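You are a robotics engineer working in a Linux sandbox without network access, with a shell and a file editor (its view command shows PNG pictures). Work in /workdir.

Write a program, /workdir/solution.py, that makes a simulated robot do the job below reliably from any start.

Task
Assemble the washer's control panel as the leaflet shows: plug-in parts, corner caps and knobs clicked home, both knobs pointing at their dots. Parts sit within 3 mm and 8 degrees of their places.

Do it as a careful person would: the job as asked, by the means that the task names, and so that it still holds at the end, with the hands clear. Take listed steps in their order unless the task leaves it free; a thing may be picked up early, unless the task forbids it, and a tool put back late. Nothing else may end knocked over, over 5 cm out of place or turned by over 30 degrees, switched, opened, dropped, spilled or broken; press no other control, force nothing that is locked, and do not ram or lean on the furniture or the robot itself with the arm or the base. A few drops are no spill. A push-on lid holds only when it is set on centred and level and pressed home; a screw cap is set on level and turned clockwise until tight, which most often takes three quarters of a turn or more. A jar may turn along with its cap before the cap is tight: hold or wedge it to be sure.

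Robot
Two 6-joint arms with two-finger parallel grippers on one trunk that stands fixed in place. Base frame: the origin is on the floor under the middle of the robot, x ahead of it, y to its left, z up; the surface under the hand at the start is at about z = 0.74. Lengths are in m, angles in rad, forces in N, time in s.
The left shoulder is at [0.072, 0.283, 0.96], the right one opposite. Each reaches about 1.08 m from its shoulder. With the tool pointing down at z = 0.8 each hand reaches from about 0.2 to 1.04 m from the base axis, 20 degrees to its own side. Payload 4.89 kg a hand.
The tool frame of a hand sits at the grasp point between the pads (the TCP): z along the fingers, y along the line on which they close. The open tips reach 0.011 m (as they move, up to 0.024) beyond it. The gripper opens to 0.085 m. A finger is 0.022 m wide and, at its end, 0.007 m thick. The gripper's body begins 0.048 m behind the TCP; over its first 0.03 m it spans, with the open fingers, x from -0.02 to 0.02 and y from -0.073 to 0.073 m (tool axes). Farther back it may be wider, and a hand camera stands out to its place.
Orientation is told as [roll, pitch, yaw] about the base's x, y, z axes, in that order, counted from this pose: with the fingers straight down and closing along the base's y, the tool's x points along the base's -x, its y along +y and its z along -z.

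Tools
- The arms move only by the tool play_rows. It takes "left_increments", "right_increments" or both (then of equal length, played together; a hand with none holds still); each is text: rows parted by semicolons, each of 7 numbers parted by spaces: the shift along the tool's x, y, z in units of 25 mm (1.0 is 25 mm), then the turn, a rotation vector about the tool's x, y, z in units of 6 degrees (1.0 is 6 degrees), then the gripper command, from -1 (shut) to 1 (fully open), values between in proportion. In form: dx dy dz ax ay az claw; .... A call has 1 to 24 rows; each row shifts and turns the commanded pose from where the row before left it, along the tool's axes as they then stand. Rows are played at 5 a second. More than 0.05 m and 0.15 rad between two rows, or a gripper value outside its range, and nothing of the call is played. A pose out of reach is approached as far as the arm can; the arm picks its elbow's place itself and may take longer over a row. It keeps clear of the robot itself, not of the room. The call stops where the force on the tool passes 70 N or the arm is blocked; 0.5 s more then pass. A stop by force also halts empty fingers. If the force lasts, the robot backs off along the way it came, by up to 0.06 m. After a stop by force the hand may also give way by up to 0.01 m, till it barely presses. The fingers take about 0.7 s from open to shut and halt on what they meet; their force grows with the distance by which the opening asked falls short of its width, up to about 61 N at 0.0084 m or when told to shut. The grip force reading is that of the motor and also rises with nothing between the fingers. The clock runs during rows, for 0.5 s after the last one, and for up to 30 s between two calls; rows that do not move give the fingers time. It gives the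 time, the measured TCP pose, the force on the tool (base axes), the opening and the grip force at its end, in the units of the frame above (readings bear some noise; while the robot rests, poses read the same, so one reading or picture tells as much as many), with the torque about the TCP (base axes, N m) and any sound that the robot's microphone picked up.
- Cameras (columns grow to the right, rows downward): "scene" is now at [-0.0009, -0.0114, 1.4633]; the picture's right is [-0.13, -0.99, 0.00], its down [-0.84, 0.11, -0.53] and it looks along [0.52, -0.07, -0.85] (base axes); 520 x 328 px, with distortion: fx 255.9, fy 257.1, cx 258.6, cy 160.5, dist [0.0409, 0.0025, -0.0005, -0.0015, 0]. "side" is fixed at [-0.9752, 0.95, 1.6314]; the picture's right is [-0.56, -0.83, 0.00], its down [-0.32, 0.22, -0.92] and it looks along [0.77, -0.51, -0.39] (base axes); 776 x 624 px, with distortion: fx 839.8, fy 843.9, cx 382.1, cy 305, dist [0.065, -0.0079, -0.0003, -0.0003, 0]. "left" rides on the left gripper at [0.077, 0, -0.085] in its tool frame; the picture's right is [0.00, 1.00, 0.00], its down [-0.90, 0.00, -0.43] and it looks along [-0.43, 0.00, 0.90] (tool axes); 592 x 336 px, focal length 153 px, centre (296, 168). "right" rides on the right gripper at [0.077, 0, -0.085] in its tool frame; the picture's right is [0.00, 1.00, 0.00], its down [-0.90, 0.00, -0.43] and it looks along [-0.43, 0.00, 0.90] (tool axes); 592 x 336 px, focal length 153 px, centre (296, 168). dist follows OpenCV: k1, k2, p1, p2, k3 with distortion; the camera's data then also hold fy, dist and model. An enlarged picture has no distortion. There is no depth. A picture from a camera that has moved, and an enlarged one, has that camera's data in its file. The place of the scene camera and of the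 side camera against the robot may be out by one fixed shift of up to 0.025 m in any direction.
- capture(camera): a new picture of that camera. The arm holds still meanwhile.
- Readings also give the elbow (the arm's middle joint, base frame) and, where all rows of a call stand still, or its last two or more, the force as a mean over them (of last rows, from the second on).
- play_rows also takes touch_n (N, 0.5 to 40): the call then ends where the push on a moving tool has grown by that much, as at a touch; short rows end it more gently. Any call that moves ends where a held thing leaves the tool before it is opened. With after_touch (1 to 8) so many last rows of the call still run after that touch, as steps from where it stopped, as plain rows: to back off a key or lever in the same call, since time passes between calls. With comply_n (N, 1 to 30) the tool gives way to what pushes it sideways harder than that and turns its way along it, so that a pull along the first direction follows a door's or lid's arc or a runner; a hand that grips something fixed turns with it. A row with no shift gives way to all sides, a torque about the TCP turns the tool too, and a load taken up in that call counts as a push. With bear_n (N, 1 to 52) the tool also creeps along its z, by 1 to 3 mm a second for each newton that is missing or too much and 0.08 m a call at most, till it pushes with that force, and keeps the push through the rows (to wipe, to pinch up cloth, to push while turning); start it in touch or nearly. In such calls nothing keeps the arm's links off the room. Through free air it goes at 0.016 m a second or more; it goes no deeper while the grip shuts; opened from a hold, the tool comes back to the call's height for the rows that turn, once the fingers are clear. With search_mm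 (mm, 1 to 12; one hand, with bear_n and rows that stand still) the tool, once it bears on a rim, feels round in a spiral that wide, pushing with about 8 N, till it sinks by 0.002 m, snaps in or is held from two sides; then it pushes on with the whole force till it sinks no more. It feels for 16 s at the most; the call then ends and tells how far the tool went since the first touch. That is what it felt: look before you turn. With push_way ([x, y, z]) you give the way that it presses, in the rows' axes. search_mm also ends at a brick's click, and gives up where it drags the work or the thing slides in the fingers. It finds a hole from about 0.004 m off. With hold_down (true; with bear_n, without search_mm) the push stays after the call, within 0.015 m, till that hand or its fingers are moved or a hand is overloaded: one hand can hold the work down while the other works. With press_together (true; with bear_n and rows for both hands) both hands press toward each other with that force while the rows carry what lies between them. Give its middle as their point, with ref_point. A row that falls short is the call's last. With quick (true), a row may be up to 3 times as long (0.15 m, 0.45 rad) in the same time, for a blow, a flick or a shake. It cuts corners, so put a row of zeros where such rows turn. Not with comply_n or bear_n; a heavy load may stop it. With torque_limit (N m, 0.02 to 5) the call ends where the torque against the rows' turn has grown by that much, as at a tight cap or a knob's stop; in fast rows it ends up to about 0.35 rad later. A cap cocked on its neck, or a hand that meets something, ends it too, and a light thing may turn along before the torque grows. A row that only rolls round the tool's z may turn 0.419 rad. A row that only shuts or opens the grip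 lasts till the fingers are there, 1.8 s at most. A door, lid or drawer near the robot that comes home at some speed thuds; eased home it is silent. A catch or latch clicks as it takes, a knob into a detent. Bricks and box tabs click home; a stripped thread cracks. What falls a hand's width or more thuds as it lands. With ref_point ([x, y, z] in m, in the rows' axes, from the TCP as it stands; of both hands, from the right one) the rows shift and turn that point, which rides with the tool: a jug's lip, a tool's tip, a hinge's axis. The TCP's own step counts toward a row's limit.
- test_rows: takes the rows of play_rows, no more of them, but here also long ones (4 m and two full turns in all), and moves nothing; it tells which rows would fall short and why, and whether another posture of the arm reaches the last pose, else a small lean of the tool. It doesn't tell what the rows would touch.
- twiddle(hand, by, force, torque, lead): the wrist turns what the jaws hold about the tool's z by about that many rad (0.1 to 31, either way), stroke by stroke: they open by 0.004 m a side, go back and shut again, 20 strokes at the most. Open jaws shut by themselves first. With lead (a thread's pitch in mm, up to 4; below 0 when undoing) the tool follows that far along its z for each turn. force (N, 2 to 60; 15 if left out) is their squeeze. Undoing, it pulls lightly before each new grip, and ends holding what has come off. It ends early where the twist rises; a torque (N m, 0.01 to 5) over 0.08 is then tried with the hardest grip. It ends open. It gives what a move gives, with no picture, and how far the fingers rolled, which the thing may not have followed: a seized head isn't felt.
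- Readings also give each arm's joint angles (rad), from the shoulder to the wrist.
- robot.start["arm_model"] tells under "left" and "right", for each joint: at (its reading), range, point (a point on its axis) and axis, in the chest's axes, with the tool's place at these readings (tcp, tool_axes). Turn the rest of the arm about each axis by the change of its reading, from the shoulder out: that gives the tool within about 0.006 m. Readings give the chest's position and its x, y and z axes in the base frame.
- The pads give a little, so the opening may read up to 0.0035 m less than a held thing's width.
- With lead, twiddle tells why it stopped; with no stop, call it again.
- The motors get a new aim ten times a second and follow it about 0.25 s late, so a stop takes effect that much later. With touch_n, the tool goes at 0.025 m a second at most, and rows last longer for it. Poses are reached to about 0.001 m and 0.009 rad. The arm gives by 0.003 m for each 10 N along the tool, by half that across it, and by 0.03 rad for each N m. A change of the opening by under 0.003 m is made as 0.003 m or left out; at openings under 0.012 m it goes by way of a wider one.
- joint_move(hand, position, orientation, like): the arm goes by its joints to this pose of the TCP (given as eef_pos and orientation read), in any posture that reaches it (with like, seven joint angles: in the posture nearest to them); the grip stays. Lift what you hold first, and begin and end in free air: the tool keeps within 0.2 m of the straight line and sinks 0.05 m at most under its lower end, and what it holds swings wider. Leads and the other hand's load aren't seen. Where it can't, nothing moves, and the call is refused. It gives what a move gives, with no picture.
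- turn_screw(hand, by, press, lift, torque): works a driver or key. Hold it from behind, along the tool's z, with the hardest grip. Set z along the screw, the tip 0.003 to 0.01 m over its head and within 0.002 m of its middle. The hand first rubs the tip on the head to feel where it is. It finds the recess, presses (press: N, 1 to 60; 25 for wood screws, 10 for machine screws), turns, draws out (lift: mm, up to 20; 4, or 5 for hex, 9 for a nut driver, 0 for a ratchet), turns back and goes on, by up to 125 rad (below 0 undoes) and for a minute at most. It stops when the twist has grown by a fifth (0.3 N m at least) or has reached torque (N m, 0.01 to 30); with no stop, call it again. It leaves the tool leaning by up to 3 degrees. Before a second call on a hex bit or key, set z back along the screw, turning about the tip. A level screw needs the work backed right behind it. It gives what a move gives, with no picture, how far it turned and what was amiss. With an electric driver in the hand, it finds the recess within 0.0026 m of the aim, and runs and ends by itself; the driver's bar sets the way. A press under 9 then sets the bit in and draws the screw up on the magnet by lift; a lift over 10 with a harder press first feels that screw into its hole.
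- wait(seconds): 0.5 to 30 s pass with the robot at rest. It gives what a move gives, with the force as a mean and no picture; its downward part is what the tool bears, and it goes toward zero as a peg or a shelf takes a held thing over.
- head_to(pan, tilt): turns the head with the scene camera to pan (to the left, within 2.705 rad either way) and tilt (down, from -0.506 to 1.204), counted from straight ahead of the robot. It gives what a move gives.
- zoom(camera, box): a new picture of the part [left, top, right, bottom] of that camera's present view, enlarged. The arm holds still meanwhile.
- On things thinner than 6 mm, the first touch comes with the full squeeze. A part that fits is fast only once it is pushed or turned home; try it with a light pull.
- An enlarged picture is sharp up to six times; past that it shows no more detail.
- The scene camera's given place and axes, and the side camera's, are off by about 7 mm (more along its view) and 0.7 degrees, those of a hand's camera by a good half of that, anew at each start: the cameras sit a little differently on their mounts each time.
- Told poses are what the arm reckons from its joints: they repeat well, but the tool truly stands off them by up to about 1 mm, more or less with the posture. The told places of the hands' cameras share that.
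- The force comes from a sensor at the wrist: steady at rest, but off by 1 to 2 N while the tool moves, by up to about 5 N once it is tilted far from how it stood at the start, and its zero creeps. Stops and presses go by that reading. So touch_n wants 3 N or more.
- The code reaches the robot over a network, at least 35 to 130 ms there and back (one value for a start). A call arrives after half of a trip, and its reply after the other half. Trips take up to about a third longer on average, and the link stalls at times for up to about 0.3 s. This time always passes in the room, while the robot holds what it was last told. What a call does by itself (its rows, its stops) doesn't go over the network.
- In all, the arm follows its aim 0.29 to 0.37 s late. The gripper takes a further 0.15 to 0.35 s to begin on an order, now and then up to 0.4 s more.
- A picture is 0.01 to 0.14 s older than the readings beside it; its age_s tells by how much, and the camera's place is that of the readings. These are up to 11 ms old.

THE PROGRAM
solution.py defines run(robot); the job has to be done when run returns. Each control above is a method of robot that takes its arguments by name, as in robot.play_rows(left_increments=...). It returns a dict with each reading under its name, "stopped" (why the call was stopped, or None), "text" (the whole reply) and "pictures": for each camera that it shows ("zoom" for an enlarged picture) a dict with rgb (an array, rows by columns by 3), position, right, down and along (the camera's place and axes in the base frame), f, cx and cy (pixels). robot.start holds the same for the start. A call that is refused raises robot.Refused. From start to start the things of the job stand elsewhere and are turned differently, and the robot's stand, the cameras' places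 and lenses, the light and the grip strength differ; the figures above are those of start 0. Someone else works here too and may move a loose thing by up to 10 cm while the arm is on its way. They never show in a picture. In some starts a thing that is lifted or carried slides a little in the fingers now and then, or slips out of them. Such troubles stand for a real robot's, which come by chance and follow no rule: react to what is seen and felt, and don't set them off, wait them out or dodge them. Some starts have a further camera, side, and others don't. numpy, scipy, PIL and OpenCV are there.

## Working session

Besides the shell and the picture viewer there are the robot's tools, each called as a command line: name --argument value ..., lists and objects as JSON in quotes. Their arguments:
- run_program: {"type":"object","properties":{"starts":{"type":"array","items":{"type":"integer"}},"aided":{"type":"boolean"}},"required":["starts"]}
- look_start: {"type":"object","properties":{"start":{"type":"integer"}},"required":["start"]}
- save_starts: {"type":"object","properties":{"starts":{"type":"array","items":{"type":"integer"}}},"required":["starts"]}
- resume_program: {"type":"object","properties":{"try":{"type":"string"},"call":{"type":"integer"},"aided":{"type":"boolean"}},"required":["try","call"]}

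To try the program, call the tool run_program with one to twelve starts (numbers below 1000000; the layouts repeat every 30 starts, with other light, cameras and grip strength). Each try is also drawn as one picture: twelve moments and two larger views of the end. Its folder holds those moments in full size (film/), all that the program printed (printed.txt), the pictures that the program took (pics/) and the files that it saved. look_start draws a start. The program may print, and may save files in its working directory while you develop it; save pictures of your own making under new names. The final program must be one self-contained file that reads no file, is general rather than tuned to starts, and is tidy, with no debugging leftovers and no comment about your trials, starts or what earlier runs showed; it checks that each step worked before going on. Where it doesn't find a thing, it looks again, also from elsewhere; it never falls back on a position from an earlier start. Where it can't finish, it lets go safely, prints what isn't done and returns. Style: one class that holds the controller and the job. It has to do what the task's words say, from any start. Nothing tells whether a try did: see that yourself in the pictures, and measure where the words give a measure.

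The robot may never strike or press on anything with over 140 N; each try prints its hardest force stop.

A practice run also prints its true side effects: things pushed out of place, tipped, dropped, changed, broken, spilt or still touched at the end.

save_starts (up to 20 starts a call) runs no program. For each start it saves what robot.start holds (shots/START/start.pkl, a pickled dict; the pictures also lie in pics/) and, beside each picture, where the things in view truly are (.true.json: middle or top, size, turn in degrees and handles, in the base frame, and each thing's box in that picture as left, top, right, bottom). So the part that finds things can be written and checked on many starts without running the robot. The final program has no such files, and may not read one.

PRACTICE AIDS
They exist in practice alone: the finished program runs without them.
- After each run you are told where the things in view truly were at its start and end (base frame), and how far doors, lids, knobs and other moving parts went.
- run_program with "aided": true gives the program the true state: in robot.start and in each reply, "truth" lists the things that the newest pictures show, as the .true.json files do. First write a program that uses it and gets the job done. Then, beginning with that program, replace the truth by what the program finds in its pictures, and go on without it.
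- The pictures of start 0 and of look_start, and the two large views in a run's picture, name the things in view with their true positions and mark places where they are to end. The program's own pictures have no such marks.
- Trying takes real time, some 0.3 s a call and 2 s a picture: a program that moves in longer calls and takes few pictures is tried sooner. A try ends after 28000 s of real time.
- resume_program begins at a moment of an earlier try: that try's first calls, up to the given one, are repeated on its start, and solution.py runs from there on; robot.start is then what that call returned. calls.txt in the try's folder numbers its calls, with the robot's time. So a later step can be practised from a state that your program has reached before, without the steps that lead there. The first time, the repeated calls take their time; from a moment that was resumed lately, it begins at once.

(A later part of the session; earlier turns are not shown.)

```bash
cd /workdir && cat build.sh && wc -l src/*.py && cat src/p6_job.py
```

```text
#!/bin/bash
# build.sh: the final program; build.sh dev [devfile...]: with hooks and logs
cd /workdir
if [ $# -gt 0 ]; then shift; cat src/p[0-9]_*.py dev/hooks.py "$@" > solution.py
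else cat src/p[0-9]_*.py | grep -v -E '^\s*log\(|#dev$' > solution.py; fi
python3 -c "import ast;ast.parse(open('/workdir/solution.py').read())" && wc -l solution.py
  118 src/p1_shapes.py
  128 src/p2_models.py
  444 src/p3_vision.py
  182 src/p4_arm.py
  291 src/p5_control.py
  502 src/p6_job.py
 1665 total

    # ------------------------------------------------------------ finding a part

    def likeliest(self, part, blobs_seen, refuted=()):
        """The blob that is most like the part; those that were hard to get at come later."""
        def count(blob, places):
            return sum(np.linalg.norm(blob.place - place) < 0.015 for place in places)

        def doubt(blob):
            return unlikeness(blob, part) + 3 * count(blob, refuted)

        twins = [other for other in KINDS if (other.size == part.size).all()]
        alike = [blob for blob in blobs_seen
                 if doubt(blob) < 4.5 and min(twins, key=lambda twin: unlikeness(blob, twin)) is part]
        return min(alike, key=lambda blob: doubt(blob) + min(count(blob, self.awkward), 2), default=None)

    def find_fascia(self):
        known, self.fascia = [] if self.fascia is None else [self.fascia[:3, 3]], None
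        for place in known + self.lookouts() + self.lookouts(**WIDE_SEARCH):
            for height in (0.42, 0.34):
                hand = place is not None and self.overlook(place, height)
                found = hand and find_plate(self.look(hand), FASCIA)
                place = found.pose[:3, 3] if found and found.share > 0.1 else None
                log('fascia', found and round(float(found.share), 2))
            if place is not None:
                T = found.pose if found.share > 0.7 else self.inspect(FASCIA, place + 0.025 * UP)
                if T is not None:
                    return T
        raise RuntimeError("it was not found")

    def find(self, part):
        """The pose in which a part of this kind rests on the table, seen from close by."""
        if part is FASCIA:
            return self.find_fascia()
        refuted = []
        for places in ([], self.lookouts(), self.lookouts(**WIDE_SEARCH)):
            self.survey(places)
            for _ in range(5):
                expected = self.likeliest(part, self.loose, refuted)
                if not expected:
                    break
                hand = self.overlook(expected.place + np.r_[self.random.uniform(-0.04, 0.04, 2), 0] * bool(refuted), 0.22)
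                if hand:
                    self.scan(hand)
                    near = [blob for blob in self.loose if np.linalg.norm(blob.place - expected.place) < 0.025]
                    blob = self.likeliest(part, near, refuted)
                    T = self.examine(hand, part, blob.place) if blob else None
                    if T is not None:
                        self.loose = [other for other in self.loose if other is not blob]
                        return T
                refuted.append(expected.place)
        raise RuntimeError("it was not found")

    def examine(self, hand, part, place):
        """How the part rests at this place; None if what is there does not look like it."""
        radius = 0.02 + part.size.max() / 2
        views = [self.look(hand, place, radius)]
        fits = postures(views[0], part, place, self.models())
        log('examine', part.name, views[0].n, [(round(float(f.share), 2), np.round(f.pose[:3, 2], 1).tolist()) for f in fits[:4]])
        fits = [found for found in fits if found.share > max(0.3 if part.marks else 0.4, 0.7 * fits[0].share)]
        if not part.marks:
            return fits[0].pose if fits else None
        for found in (found for found in fits if found.pose[2, 2] > -0.5):
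            view = next((view for view in views if faces(view, part, found.pose)), None)
            middle, heading = middle_of(part, found.pose), np.degrees(np.arctan2(*-found.pose[1::-1, 2]))
            if not view and self.stand_over(hand, middle, 0.2, heading + np.array([0, 25, -25]), angles=(33,)):
                view = self.look(hand, middle, radius)
                views.append(view)
            if not view and found.share > 0.7:
                return found.pose
            again = view and refit(view, part.model, found.pose, self.models(), leeway_of(part, found.pose))
            if view: log('  mark', view.n, round(float(again.share), 2), round(float(marked(view, part, again.pose)), 3))  #dev
            if again and again.share > 0.4 and marked(view, part, again.pose) > 0.08:
                return again.pose
        return next((found.pose for found in fits[:3] if found.pose[2, 2] < -0.5 and found.share > 0.45), None)

    def inspect(self, part, middle, portraits=None):
        """The pose of a part that may lie any way up near this middle, from views all round; or None."""
        seats = [self.board @ seat @ shift(z=z) for seat in self.vacant(part) for z in (0, part.mouth)]
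        for hand in self.hands_for(middle):
            views = []
            for heading in self.random.uniform(-20, 20) + np.array([-110, 0, 110]):
                if self.stand_over(hand, middle, 0.19 + part.radius, heading + np.array([0, 20, -20, 45, -45]), (28,)):
                    views.append(self.look(hand, middle, 0.02 + part.radius))
                    views[-1].evidence = likeness(views[-1], part.paint)
            for _ in range(2 if len(views) > 1 else 0):
                guesses = [T for T in seats if np.linalg.norm(middle_of(part, T) - middle) < part.radius]
                guesses += tumble_search(part, middle, portraits or views, views, self.random)
                found = max((fit(views, part.model, T, self.models(), FREE, (9, 5, 3)) for T in guesses),
                            key=lambda found: found.share)
                log('inspect', part.name, views[0].n, len(views), round(float(found.share), 2), show(found.pose), np.round(middle * 1000))
                if found.share > 0.45:
                    self.loose = [blob for blob in self.loose
                                  if np.linalg.norm(blob.place - middle_of(part, found.pose)) > part.radius]
                    return found.pose
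        return None

    def find_fallen(self, part):
        """The pose of a part that has come to lie on or against the board or the fascia, or None."""
        thing, seat = self.face()
        for thing, plate in [(thing, self.board @ seat), (FASCIA, self.fascia)]:
            views = []
            for before in self.portraits.get(thing.paint, []) if plate is not None and thing is not part else []:
                self.opening[before.hand] = FULL_WIDTH
                if self.route(before.hand, plate @ before.stand):
                    self.travel(before.hand, plate @ before.stand)
                    views.append(self.portrait(before.hand, thing, plate))
                    views[-1].evidence = novelty(before, views[-1], part.paint, thing.paint)
            middle = newcomer(views, plate, part) if len(views) > 1 else None
            T = None if middle is None else self.inspect(part, middle, views)
            if T is not None:
                return T
        return None

    # ------------------------------------------------------------ planning

    def ease(self, hand, tool, grasp, points):
        """How well a hand can stand at this pose, opened for the grasp; below zero if it cannot."""
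        gap = room(self.base[hand], tool, hand_boxes(grasp.width + grasp.slack), points)
        if gap < grasp.margin:
            return -1.0
        return min(gap, 7 * MM) + MM + (3 - abs(roll_of(self.base[hand], tool))) * 0.2 * MM

    def transfer(self, part, T, options, goals):
        """The easiest way to take the part from T to one of the goals, which are given for each grasp; or None."""
        best, points = None, self.obstacles()
        for rank, hand in enumerate(self.hands_for(T[:3, 3])):
            for grasp in options:
                held, first = inverse(grasp.tool) @ T, self.ease(hand, grasp.tool, grasp, points)
                opened = Bag(width=grasp.width, slack=SLACK - 2 * MM, margin=1.5 * MM)
                for goal, cost in goals(grasp) if first > 0 else ():
                    cost += rank * 2 * MM + grasp.cost
                    if best and 1.5 * first + 4.3 * MM - cost <= best.score:
                        continue
                    last = self.ease(hand, goal @ inverse(held), opened, points)
                    score = min(first, last) + (first + last) / 2 - cost
                    if last > 0 and (not best or score > best.score):
                        move = Bag(**vars(grasp), hand=hand, kind=part, start=T, held=held, goal=goal, score=score,
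                                   seat=None, tamped=False)
                        best = move if self.route(hand, goal @ inverse(held), grasp.tool, move) else best
        return best

    def free_spots(self, part, near):
        """Clear places on the table, from which an arm can also reach the part's seat; the nearest first."""
        known = [apply(T, thing.cloud) for thing, T in self.scene() if thing is not LEAFLET] + self.ground
        known += [blob.place for blob in self.loose
                  if any(unlikeness(blob, other) < 1.6 for other in KINDS if other.paint not in ("black", "grey"))]
        hull = cv2.convexHull(np.float32(np.vstack(known)[:, :2]))
        spots = near[:2] + np.mgrid[-25:26, -25:26].reshape(2, -1).T * 0.02
        spots = spots[[cv2.pointPolygonTest(hull, tuple(spot), True) > -0.01 for spot in spots]]
        clear, seat = cKDTree(self.obstacles()[:, :2]).query(spots)[0], (self.board @ self.vacant(part)[0])[:2, 3]
        chosen = []
        for i in np.argsort(np.linalg.norm(spots - near[:2], axis=1) - 6 * np.minimum(clear, max(0.07, part.radius))):
            reach = [np.linalg.norm([spots[i], seat] - base[:2], axis=1) for base in self.base.values()]
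            if clear[i] > 0.04 and any(0.36 < spot < 0.82 and far < 0.895 for spot, far in reach) and all(
                    np.linalg.norm(spots[i] - spot) > 0.05 for spot in chosen):
                chosen.append(spots[i])
        return chosen[:12]

    def plan(self, part, T, odd=False):
        """The next move of a part: into a seat if it stands upright, else a quarter turn on the table; where neither
        can be done, or where it lies oddly, to a better place."""
        upright, points = T[2, 2] > 0.5, self.obstacles()

        def ways(style, at=T):
            return [] if odd else [grasp for grasp in grasps(part, at) if grasp.style == style]

        def in_seat(_):
            return [(self.board @ seat @ turn, np.linalg.norm((self.board @ seat - T)[:3, 3]) / 100)
                    for seat in self.vacant(part) for turn in part.turns]

        def on_table(grasp):
            goals = [(resting(part, spin("z", heading) @ grasp.after, spot), rank * 0.3 * MM)
                     for rank, spot in enumerate(spots) for heading in range(0, 360, 30)]
            return [(goal, cost) for goal, cost in goals
                    if part is not FASCIA or clearance(goal, bounds(part.model)[None], points) > 0.01]

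        def handy(goal):
            return np.linalg.norm((goal - T)[:3]) > 0.03 and any(
                self.ease(hand, grasp.tool, grasp, points) > 7 * MM
                for grasp in ways("plumb" if upright else "tipping", goal) for hand in self.base)

        move = upright and self.transfer(part, T, ways("plumb"), in_seat)
        if move:
            move.seat = inverse(self.board) @ move.goal
            return move
        spots = self.free_spots(part, middle_of(part, T))
        move = self.transfer(part, T, ways("tipping"), on_table)
        goals = [] if move else [(goal, cost) for goal, cost in on_table(Bag(after=settled(part, T))) if handy(goal)]
        for style in ("plumb", "leaning"):
            move = move or self.transfer(part, T, ways(style), lambda _: goals)
        move = move or self.transfer(part, T, odd_grasps(part, T, points, self.base.values(), self.random), on_table)
        if not move:
            self.awkward.append(middle_of(part, T))
            if not odd:
                self.note(part, T)
            raise RuntimeError("no arm can take it from where it is")
        return move

    # ------------------------------------------------------------ picking up and putting down

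    def pick(self, move):
        """Take the part, after a last look from just above it."""
        hand, part, odd = move.hand, move.kind, move.style == "odd"
        self.opening[hand] = move.width + move.slack
        above = shift(*-0.035 * move.way)
        self.travel(hand, above @ move.start @ inverse(move.held))
        view = self.look(hand, middle_of(part, move.start), 0.012 + part.radius)
        found = refit(view, part.model, move.start, self.models(), leeway_of(part, move.start))
        log('pick', view.n, round(float(found.share), 2), found.count, show(inverse(move.start) @ found.pose), self.now[hand + '_grip_width'])
        if found.share < (0.2 if odd else 0.35):
            raise RuntimeError("it is no longer where it was")
        self.move(hand, above @ found.pose @ inverse(move.held))
        self.trim(hand, self.tool(hand) @ move.held, above @ found.pose)
        if self.lower(hand, 0.035, way=move.way) and not odd:
            raise RuntimeError("the fingers met something on their way down")
        log('  down', show(inverse(found.pose) @ self.tool(hand) @ move.held))
        move.held = inverse(self.tool(hand)) @ found.pose
        move.held[1, 3] -= middle_of(part, move.held)[1]
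        width = self.grip(hand, 0.0)
        log('gripped', width, self.now[hand + '_grasp_force'], self.now[hand + '_contact_force'])
        if not (part.size.min() if odd else move.width) - 3.5 * MM < width < move.width + 1.5 * MM:
            raise RuntimeError("the fingers did not close on it")
        self.load = move
        if move.seat is not None:
            self.sight_load(self.look(hand, middle_of(part, found.pose), part.radius + 0.008), touching=True)

    def let_go(self, hand):
        self.load = None
        self.grip(hand, self.now[hand + "_grip_width"] + SLACK - 2 * MM)
        self.move(hand, shift(z=0.04) @ self.aim[hand])

    def put_down(self):
        """Set what is held down at its place on the table or, if there is no way to that, where it was."""
        move, part = self.load, self.load.kind
        goal = self.haven if self.route(move.hand, self.haven @ inverse(move.held)) else move.start
        self.travel(move.hand, shift(z=0.025) @ goal @ inverse(move.held))
        touched = self.lower(move.hand, 0.04, 3.0)
        log('put', touched, show(inverse(goal) @ self.tool(move.hand) @ move.held), self.now[move.hand + '_grip_width'], self.now[move.hand + '_contact_force'])
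        if not touched:
            raise RuntimeError("it did not meet the table")
        self.let_go(move.hand)
        self.note(part, goal)

    def note(self, part, T):
        """Remember that the part rests at T."""
        if part is FASCIA:
            self.fascia = T
        else:
            self.loose.append(Bag(place=middle_of(part, T), cloud=apply(T, part.cloud), tone=tones(PAINT[part.paint]),
                                  area=usual_area(part)))

    # ------------------------------------------------------------ seating

    def sight_board(self, view):
        """Measure the board afresh."""
        thing, seat = self.face()
        others = self.models(but=thing) + ([(self.load.kind.model, view.tool @ self.load.held)] if self.load else [])
        T = self.board @ seat
        found = refit(view, thing.model, T, others)
        log('board', view.n, round(float(found.share), 2), found.count, show(inverse(T) @ found.pose))
        if found.share < 0.3 and found.count >= 40:
            raise RuntimeError("the board is no longer where it was")
        if found.count >= 40:
            self.board = found.pose @ inverse(seat)

    def sight_load(self, view, touching=False):
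        """Measure how the part sits in the fingers. One picture cannot tell a shift across the hand from one along it:
        a touch settles its height, and in the air it is taken to slide downwards."""
        move, part = self.load, self.load.kind
        leeway = (0.003 * touching, 0.001, 0.004 * (not touching), 0.005, 0.02, 0.03 * (len(part.turns) < 12))
        slides = [shift(x * MM) for x in (0, -2, 2)] if touching else [shift(z=z * MM) for z in (0, 4, 8)]
        fits = [fit([view], part.model, view.tool @ slide @ move.held, self.models(), leeway, (14, 8, 4, 3),
                    view.tool[:3, :3]) for slide in slides]
        found = max(fits, key=lambda each: each.share / (0.85 if each is fits[0] else 1))
        log('load', view.n, [round(float(f.share), 2) for f in fits], found.count, show(pose((inverse(view.tool) @ found.pose - move.held)[:3, 3], turn_of(inverse(view.tool) @ found.pose @ inverse(move.held)))))
        if found.share < 0.25:
            raise RuntimeError("it has turned in the fingers")
        move.held = inverse(view.tool) @ found.pose

    def over_seat(self, height=0.0):
        return shift(z=height) @ self.board @ self.latest.seat

    def height(self):
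        """How far the held part is above its seat."""
        return (self.tool(self.load.hand) @ self.load.held - self.over_seat())[2, 3]

    def sight_both(self, touching=False):
        """Measure the held part and the board in one picture; gives the part's pose."""
        move = self.load
        view = self.look(move.hand, self.over_seat(self.height() / 2)[:3, 3], move.kind.radius + 0.02)
        self.sight_load(view, touching)
        if move.kind is not FASCIA:
            self.sight_board(view)
        log('off', show(inverse(self.over_seat()) @ view.tool @ move.held))
        return view.tool @ move.held

    def push(self, force, stride=2 * MM):
        """Press the part down; says whether it has gone home."""
        hand = self.load.hand
        self.lower(hand, max(self.height(), 0.0) + 0.005 + force * 0.6 * MM, force, stride)
        log('  push', force, show(inverse(self.over_seat()) @ self.tool(hand) @ self.load.held), self.now[hand + '_contact_force'], self.now[hand + '_grip_width'])
        return self.clicked or (not self.load.kind.clicks and self.height() < 1.5 * MM)

    def enter(self):
        """Line the part up by sight and press it into the mouth of its seat; where it stands on the rim, look again
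        or feel for the opening. Says whether it is in."""
        move = self.load
        hand, part, hover = move.hand, move.kind, move.kind.mouth + 0.005
        for last in (False, False, True):
            self.move(hand, self.over_seat(hover) @ inverse(move.held))
            for _ in range(4):
                if self.trim(hand, self.sight_both(), self.over_seat(hover)):
                    break
            if self.push(4) or (part.clicks and self.height() < 3 * MM):
                return True
            rim = max(self.height() - 0.5 * MM, part.mouth - 2.5 * MM)
            if self.push(12) or self.push(20) or self.height() < rim:
                return True
            if self.height() > part.mouth + 0.008:
                return False
            move.held = shift(z=self.height() - part.mouth) @ move.held
            miss = np.linalg.norm((self.sight_both(touching=True) - self.over_seat())[:2, 3])
            if last or miss < 1.2 * MM:
                self.play(hand, [self.aim[hand]] * 2, bear_n=12, search_mm=3)
                log('  search', [l for l in self.now['text'].split('\n') if l.startswith('the ')], self.now[hand + '_contact_force'], show(inverse(self.over_seat()) @ self.tool(hand) @ move.held))
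                if self.clicked or self.push(20) or self.height() < part.mouth - 0.8 * MM:
                    return True
        return False

    def insert(self):
        """Bring the part over its seat and press it home. The fascia hides the board, so it waits aside at first."""
        move = self.load
        hand, part = move.hand, move.kind
        over = self.over_seat(max(self.cruise - self.over_seat()[2, 3], part.mouth + 0.02)) @ inverse(move.held)
        aside = [shift(x) @ over for x in (-0.12, 0.12) if part is FASCIA]
        self.travel(hand, next((T for T in aside if self.route(hand, T)), over))
        self.sight_load(self.look(hand, middle_of(part, self.tool(hand) @ move.held), part.radius + 0.008))
        self.sight_board(self.look(hand, self.over_seat()[:3, 3], max(part.radius, 0.07)))
        if aside:
            self.move(hand, self.over_seat(self.height()) @ inverse(move.held))
        if not self.enter():
            raise RuntimeError("it would not go in")
        if part is KNOB:
            self.point()
        elif part.clicks and not self.clicked and not self.push(30):
            self.push(40, 4 * MM)
        self.let_go(hand)
        if part.clicks and not self.clicked:
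            self.tamp()
        self.confirm()

    def point(self):
        """Turn the knob on its shaft until its mark stays at the dot with the fingers open. It cannot be turned once
        it has clicked, and a hard push would roll it between the fingers, so it is left loose."""
        move, height = self.load, max(self.height(), 0.0)
        for _ in range(5):
            self.load = None
            self.grip(move.hand, move.width + SLACK)
            view = self.look(move.hand, self.over_seat(0.01)[:3, 3], KNOB.radius + 0.02)
            self.sight_board(view)
            found = pointing(view, self.over_seat(height), self.models())
            error = np.clip(turn_of(inverse(self.over_seat()) @ found.pose)[2], -0.5, 0.5)
            log('point', view.n, round(float(found.share), 2), show(inverse(self.over_seat()) @ found.pose))
            if self.clicked or (found.share > 0.4 and abs(error) < np.radians(2.5)):
                return
            if found.share <= 0.4:
                break
            self.grip(move.hand, 0.0)
            self.move(move.hand, found.pose @ pose(turn=-error * UP) @ inverse(found.pose) @ self.aim[move.hand])
        raise RuntimeError("it does not point at its dot")

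    def tamp(self):
        """Press the part of the latest move, which stands in the mouth of its seat, home with the shut fingertips."""
        move, self.latest.tamped = self.latest, True
        hand, part = move.hand, move.kind
        tool = self.over_seat() @ inverse(move.held)
        tool[:3, 3] = self.over_seat(part.size[2] + tip_reach(0.0))[:3, 3]
        self.travel(hand, shift(z=part.mouth + 0.015) @ tool)
        self.grip(hand, 0.0)
        self.lower(hand, part.mouth + 0.02, 8)
        if part.clicks:
            self.lower(hand, part.mouth + 0.025, 40, 4 * MM)
        log('tamp', self.clicked, (self.tool(hand) - tool)[2, 3], self.now[hand + '_contact_force'])
        self.move(hand, shift(z=0.04) @ tool)

    def confirm(self):
        """Take new portraits, and see in them that the part of the latest move sits home unless it was heard to."""
        part, seat = self.latest.kind, self.latest.seat
        thing, face = (FASCIA, seat) if part is FASCIA else self.face()
        views = self.portray(thing, self.board @ face)
        if not views:
            raise RuntimeError("its seat could not be seen")
        board = views[-1].plate @ inverse(face)
        found = seating(views, part, board @ seat, self.models(but=thing) + [(thing.model, board @ face)] * (part is not thing))
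        _, above, turned = offset(part, found.pose, board @ seat)
        log('seen', views[0].n, len(views), show(inverse(self.board) @ board), round(float(found.share), 2), show(inverse(board @ seat) @ found.pose))
        if not self.clicked and (found.share < 0.25 or above > (1.5 if part.clicks else 2.5) * MM or turned > 6):
            raise RuntimeError("it does not sit right")
        self.board, self.portraits[thing.paint] = board, views
        self.seated.append(Bag(kind=part, seat=seat))

    # ------------------------------------------------------------ the job

    def prepare(self):
        self.find_board()
        self.find_leaflet()
        for hand in ("right", "left"):
            self.calibrate(hand)
            log(hand, 'board', show(self.board), 'mount', show(self.mount[hand]))
        self.survey(self.lookouts())
        log('fascia', self.fascia is not None and show(self.fascia), 'leaflet', self.leaflet is not None and show(self.leaflet))
        for thing, T in ((FASCIA, self.fascia), (BOARD, self.board)):
            if T is not None:
                self.portraits[thing.paint] = self.portray(thing, T)

    def advance(self, part, T, odd=False):
        """Bring the part that lies at T a move nearer to its seat."""
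        if not odd:
            self.ground.append(apply(T, part.cloud))
        move = self.plan(part, T, odd)
        self.latest, self.clicked = move, False
        log('PLAN', part.name, move.style, move.hand, show(T), '->', show(move.goal), 'score %.1f' % (move.score * 1000), 'w %.1f +%.1f' % (move.width * 1000, move.slack * 1000))
        if move.seat is None or abs(T[2, 3] - TABLE_Z) < 3 * MM or self.haven is None:
            self.haven = move.goal if move.seat is None else T
        self.pick(move)
        if move.seat is None:
            self.put_down()
        else:
            self.insert()

    def recover(self, part, stubborn):
        """After a setback: put back what is held, and see where the board and the part are now. A part that lies on
        the board or the fascia is taken off, and so is a stubborn one from its place on the table."""
        hand, move = self.active, self.latest
        place = np.r_[self.tool(hand)[:2, 3], TABLE_Z]
        if self.load:
            self.put_down()
        elif self.opening[hand] == 0:
            self.let_go(hand)
        self.find_board()
        self.survey([place])
        T, blob = self.find_fallen(part), stubborn and part is not FASCIA and self.likeliest(part, self.loose)
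        if T is None and blob:
            T = self.inspect(part, blob.place)
        if T is None:
            return
        if move and move.kind is part and move.seat is not None and not move.tamped:
            aside, above, turned = offset(part, T, self.over_seat())
            if aside < 1.5 * MM and above < part.mouth + 1.5 * MM and turned < 6:
                self.tamp()
                return self.confirm()
        self.advance(part, T, odd=part is not FASCIA)

    def do_step(self, step):
        """Seat all parts of one step; one that keeps giving trouble waits for the others. Says whether all sit."""
        efforts, upset = {part.name: 0 for part in step}, None
        while any(self.vacant(part) for part in step) and max(efforts.values()) < 24 and self.bumps < 6:
            part = upset or min((part for part in step if self.vacant(part)), key=lambda part: efforts[part.name] // 7)
            efforts[part.name], seated = efforts[part.name] + 1, len(self.seated)
            try:
                if upset:
                    self.recover(part, stubborn=efforts[part.name] > 4)
                else:
                    self.advance(part, self.find(part))
                upset = None
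            except (RuntimeError, self.robot.Refused) as trouble:
                log('TROUBLE', part.name, trouble)
                print(f"{part.name}: {trouble}")
                efforts[part.name], upset = efforts[part.name] + 3 * ("not found" in str(trouble)), part
            if len(self.seated) > seated:
                efforts[part.name] = 0
        return not any(self.vacant(part) for part in step)

    def build(self):
        self.prepare()
        for step in STEPS:
            if not self.do_step(step):
                break

    def withdraw(self):
        """Set down what is still held and take both hands clear."""
        if self.load:
            hand = self.load.hand
            self.lower(hand, 0.3, 3.0)
            self.let_go(hand)
        for hand in self.base:
            self.park(hand)

    def assemble(self):
        for stage in (self.build, self.withdraw):
            try:
                stage()
            except (RuntimeError, self.robot.Refused) as trouble:
                log('STOP', trouble)
                print(f"Stopped: {trouble}")
        missing = [part.name for part in KINDS for _ in self.vacant(part)]
        print("Not done: " + ", ".join(missing) if missing else "The panel is assembled.")


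def run(robot):
    PanelAssembler(robot).assemble()
```

```bash
cd /workdir && cat src/p1_shapes.py src/p2_models.py
```

```text
from itertools import product
from types import SimpleNamespace as Bag

import cv2
import numpy as np
from scipy import ndimage
from scipy.spatial import cKDTree
from scipy.spatial.transform import Rotation

MM = 1e-3
UP = np.array([0.0, 0.0, 1.0])
TABLE_Z = 0.74

# ---------------------------------------------------------------- poses (4 x 4 matrices)


def pose(at=(0, 0, 0), turn=(0, 0, 0)):
    T = np.eye(4)
    T[:3, :3] = cv2.Rodrigues(np.array(turn, float))[0]
    T[:3, 3] = at
    return T


def shift(x=0.0, y=0.0, z=0.0):
    return pose((x, y, z))


def spin(axis, degrees):
    return pose(turn=np.eye(3)["xyz".index(axis)] * np.radians(degrees))


def inverse(T):
    return np.linalg.inv(T)


def apply(T, points):
    return np.asarray(points) @ T[:3, :3].T + T[:3, 3]


def turn_of(T):
    return Rotation.from_matrix(T[:3, :3]).as_rotvec()


def nudged(T, step):
    """T shifted by step[:3] and turned about its own origin by step[3:], both in the outer frame's axes."""
    out = pose(turn=step[3:]) @ T
    out[:3, 3] = T[:3, 3] + step[:3]
    return out


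def swing(a, b):
    """The least turn that takes the direction a to b."""
    axis = np.cross(a, b)
    return pose(turn=unit(axis) * np.arctan2(np.linalg.norm(axis), a @ b))


def unit(v):
    return v / (np.linalg.norm(v, axis=-1, keepdims=True) + 1e-12)


# ---------------------------------------------------------------- solids (sizes given in mm)

PAINT = {
    "table": (101, 75, 50), "cream": (185, 165, 100), "pcb": (32, 70, 36), "black": (42, 40, 37),
    "slate": (60, 57, 54), "yellow": (185, 150, 32), "orange": (190, 93, 31), "blue": (48, 80, 140),
    "red": (160, 42, 32), "green": (48, 110, 53), "white": (195, 188, 168), "grey": (112, 110, 104),
    "steel": (135, 130, 118), "navy": (58, 62, 98), "violet": (50, 55, 110), "finger": (36, 32, 28),
}


def solid(lower, upper, paint, holes=(), smooth=False):
    """A convex solid between two like polygons, less the solids in holes."""
    lower, upper = lower * MM, upper * MM
    sides = unit(np.cross(np.roll(lower, -1, 0) - lower, upper - lower))
    normals = np.vstack([sides, -UP, UP])
    offsets = np.r_[(sides * lower).sum(1), -lower[0, 2], upper[0, 2]]
    corners = np.vstack([lower, upper])
    middle = corners.mean(0)
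    return Bag(lower=lower, upper=upper, normals=normals, offsets=offsets, middle=middle, holes=holes, smooth=smooth,
               radius=np.linalg.norm(corners - middle, axis=1).max(), colour=np.array(PAINT[paint], float))


def block(x, y, z0, z1, size, paint, top=None, holes=()):
    square = np.array([[-1, -1], [1, -1], [1, 1], [-1, 1]]) / 2
    rings = [np.c_[square * s + (x, y), np.full(4, z)] for s, z in ((size, z0), (size if top is None else top, z1))]
    return solid(*rings, paint, holes)


def rod(x, y, z0, z1, width, paint, top=None, holes=()):
    angles = np.arange(24) * np.pi / 12
    circle = np.c_[np.cos(angles), np.sin(angles)] * 0.503
    rings = [np.c_[circle * w + (x, y), np.full(24, z)] for w, z in ((width, z0), (top or width, z1))]
    return solid(*rings, paint, holes, smooth=True)


def bounds(model):
    corners = np.vstack([ring for body in model for ring in (body.lower, body.upper)])
    return np.array([corners.min(0), corners.max(0)])


def skin(body, spacing):
    """Points all over the top and the sides of a solid."""
    counts, points = (np.ptp(bounds([body]), axis=0) / spacing).astype(int) + 2, []
    for level, ring in enumerate(np.linspace(body.upper, body.lower, counts[2])):
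        if body.smooth:
            points += [ring, ring.mean(0)] if level == 0 else [ring[::2]]
        else:
            grid = np.linspace(*np.linspace(ring[[0, 3]], ring[[1, 2]], counts[0]).transpose(1, 0, 2), counts[1])
            points += list(grid) if level == 0 else [grid[0], grid[-1], grid[:, 0], grid[:, -1]]
    points = np.vstack(points)
    for hole in body.holes:
        points = np.vstack([points, skin(hole, spacing)])
        points = points[(points @ hole.normals[:-2].T > hole.offsets[:-2] - 1e-6).any(1) | (points[:, 2] < hole.lower[0, 2])]
    return points


def cloud(model, spacing=5 * MM):
    return np.vstack([skin(body, spacing) for body in model])


# ---------------------------------------------------------------- the panel
# Each thing's origin is the middle of its foot. The board's x runs along it, its y towards the display.

CORNERS = [(x, y) for y in (38, -38) for x in (-136, 136)]
SWITCHES = [((i - 2.5) * 36, -30) for i in range(6)]
SHAFTS = [(-100, 22), (100, 22)]
PCB_Z = 12.3


def socket(x, y, size, paint):
    outer, inner = np.add(size, 5), np.add(size, 1)
    return [block(x, y, PCB_Z, 18.8, outer, paint, holes=[block(x, y, PCB_Z, 18.8, inner, paint)]),
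            block(x, y, PCB_Z, PCB_Z + 0.2, inner, "slate")]


def board_model():
    model = [block(0, 0, 0, 17, (300, 104), "cream", holes=[block(0, 0, 11, 17, (294, 98), "cream")]),
             block(0, 0, 11, PCB_Z, (282, 86), "pcb"),
             rod(122, -6, PCB_Z, 18.4, 23.6, "grey", holes=[rod(122, -6, PCB_Z, 18.4, 19.2, "grey")])]
    model += socket(-122, -6, (17, 20), "yellow") + socket(62, 24, (20, 17), "orange")
    model += socket(-62, 24, (20, 17), "blue") + socket(80, -4, (22, 11), "red") + socket(0, 28, (54, 24), "black")
    model += [rod(x, -5, PCB_Z, 20.6, 7.6, "violet") for x in (-40, 30, 42)]
    for x, y in CORNERS:
        model += [rod(x, y, 11, 40, 15, "cream"), rod(x, y, 40, 54.5, 7.6, "cream"),
                  rod(x, y, 54.5, 57, 7.6, "cream", 4.4)]
    for x, y in SHAFTS:
        model += [block(x, y, PCB_Z, 23.4, (16, 16), "steel"), rod(x, y, 23.4, 44.2, 11, "grey"),
                  rod(x, y, 44.2, 52, 6.4, "steel"), rod(x, y, 52, 55.5, 6.4, "steel", 4)]
    for (x, y), paint in zip(SWITCHES, ["red", *["white"] * 4, "green"]):
        model += [block(x, y, PCB_Z, 18, (12, 12), "black"), rod(x, y, 18, 31, 6, paint),
                  rod(x, y, 31, 33, 6, paint, 3.7)]
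    return model


def fascia_model():
    holes = [block(0, 28, 0, 4, (57, 27), "navy")]
    for places, width in ((CORNERS, 9), (SWITCHES, 18.4), (SHAFTS, 13.5)):
        holes += [rod(x, y, 0, 4, width, "navy") for x, y in places]
    return [block(0, 0, 0, 4, (300, 104), "navy", holes=holes), block(0, 0, 4, 18.2, (89.6, 12), "cream"),
            block(0, 0, 18.2, 20, (89.6, 12), "cream", (86, 8.4)),
            *[rod(x, 44.5, 4, 4.1, 5.6, "white") for x, _ in SHAFTS]]


def kind(name, paint, size, model, bite, seats, turns=12, mouth=6.5, marks=None, clicks=True):
    """A sort of part. The fingers take it bite deep, and it looks alike in so many turns about its axis. It meets its
    seats on the board mouth above where it ends. marks are the light and the dark points that tell its top."""
    return Bag(name=name, paint=paint, size=np.array(size) * MM, round=size[0] == size[1], model=model,
               cloud=cloud(model), radius=np.ptp(bounds(model), axis=0).max() / 2, bite=bite * MM, mouth=mouth * MM,
               clicks=clicks, turns=[spin("z", 360 * i / turns) for i in range(turns)],
               marks=marks and [np.array([(x, y, size[2]) for x in xs for y in ys]) * MM for xs, ys in marks],
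               seats=[shift(x * MM, y * MM, z * MM) @ spin("z", turn) for x, y, z, turn in seats])


def plug_in(name, paint, size, label, bite, x, y, turn=0):
    foot, height = np.array(size[:2]), size[2]
    model = [block(0, 0, 0, 2, foot - 2.4, paint, foot), block(0, 0, 2, height, foot, paint)]
    if label:
        model.append(block(0, 0, height, height + 0.1, label, "white"))
        marks = [((-4, -2, 0, 2, 4), (-1.5, 0, 1.5)), ((-8.3, 8.3), (-1.5, 0, 1.5))]
    else:
        bars = [(x + side, y, (1.4, 5.6)) for x in (-15, 0, 15) for side in (-4, 4) for y in (-3.5, 3.5)]
        bars += [(x, y, (6.2, 1.4)) for x in (-15, 0, 15) for y in (-7, 0, 7)]
        model += [block(*place, height, height + 0.1, bar, "steel") for *place, bar in bars]
        marks = [((-19, -11, -4, 4, 11, 19), (-4, -3, 3, 4)), ((-15, -7.5, 0, 7.5, 15), (-4, -3, 3, 4))]
    return kind(name, paint, size, model, bite, [(x, y, PCB_Z, turn)], turns=2, marks=marks)


def button(name, paint, places):
    model = [rod(0, 0, 0, 3, 21, paint, holes=[rod(0, 0, 0, 3, 6.6, paint)]), rod(0, 0, 3, 31, 16, paint), rod(0, 0, 31, 33, 16, paint, 12.5)]
    return kind(name, paint, (16, 16, 33), model, 14, [(x, y, 18, 0) for x, y in places], mouth=15, clicks=False)


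def fixture(model, paint, spacing):
    return Bag(model=model, paint=paint, cloud=cloud(model, spacing))


BOARD = fixture(board_model(), "pcb", 5 * MM)
LEAFLET = fixture([block(0, 140, 0, 255, (421, 280), "white", (421, 2))], "white", 15 * MM)
BACKDROP = cloud([block(0, 0, 0, 600, (1, 1800), "white")], 40 * MM)
FASCIA = kind("fascia", "navy", (90, 12, 20), fascia_model(), 12, [(0, 0, 40, 0)], turns=1, mouth=17, clicks=False)
BUZZER = [rod(0, 0, 0, 17.8, 18, "black"), rod(0, 0, 17.8, 19, 18, "black", 16.3), rod(0, 0, 19, 19.1, 4, "grey")]
CAP = [rod(0, 0, 0, 14, 16, "grey"), rod(0, 0, 14, 16, 16, "grey", 12.7)]
DIAL = [rod(0, 0, 0, 16, 31, "white"), rod(0, 0, 16, 18, 31, "white", 27), block(0, 7.8, 18, 18.1, (2.7, 11.7), "red")]
KNOB = kind("knob", "white", (31, 31, 18), DIAL, 13, [(x, y, 44.2, 0) for x, y in SHAFTS], turns=1, mouth=11.3,
            marks=[((-4, 4), (5, 8, 11)), ((0,), (5, 8, 11))])
STEPS = [  # as the leaflet has them
    [plug_in("yellow relay", "yellow", (20, 17, 22), (12, 10.5), 12, -122, -6, 90),
     plug_in("orange relay", "orange", (20, 17, 22), (12, 10.5), 12, 62, 24),
     plug_in("blue relay", "blue", (20, 17, 22), (12, 10.5), 12, -62, 24)],
    [kind("buzzer", "black", (18, 18, 19), BUZZER, 10, [(122, -6, PCB_Z, 0)],
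          marks=[((-0.5, 0.5), (-0.5, 0.5)), ((-4, 4), (-4, 4))]),
     plug_in("fuse", "red", (22, 11, 22), (13.2, 6.6), 12, 80, -4),
     plug_in("display", "black", (54, 24, 31), None, 16, 0, 28)],
    [button("red button", "red", SWITCHES[:1]),
     button("white button", "white", SWITCHES[1:5]),
     button("green button", "green", SWITCHES[5:])],
    [FASCIA],
    [kind("corner cap", "grey", (16, 16, 16), CAP, 11, [(x, y, 44, 0) for x, y in CORNERS], mouth=13)],
    [KNOB],
]
KINDS = [part for step in STEPS for part in step]


def middle_of(part, T):
    return apply(T, (0, 0, part.size[2] / 2))


def resting(part, T, spot):
    """The part turned as T is, lying on the table with its middle over the spot."""
    T = shift(*(np.r_[spot[:2], 0] - middle_of(part, T))) @ T
    return shift(z=TABLE_Z - apply(T, part.cloud)[:, 2].min()) @ T


def settled(part, T):
    """The part turned the least way onto one of its sides."""
    x, y, z = T[:3, :3].T
    sides = [z, -z, unit(UP - z * z[2])] if part.round else [z, -z, x, -x, y, -y]
    return swing(max(sides, key=lambda side: side[2]), UP) @ T


def offset(part, T, goal):
    """How far a part at T is from the goal: sideways and upwards in metres, and turned in degrees."""
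    error = inverse(goal) @ T
    turns = [spin("z", np.degrees(turn_of(error)[2]))] if len(part.turns) == 12 else part.turns
    angle = min(np.linalg.norm(turn_of(inverse(turn) @ error)) for turn in turns)
    return np.linalg.norm(error[:2, 3]), error[2, 3], np.degrees(angle)
```

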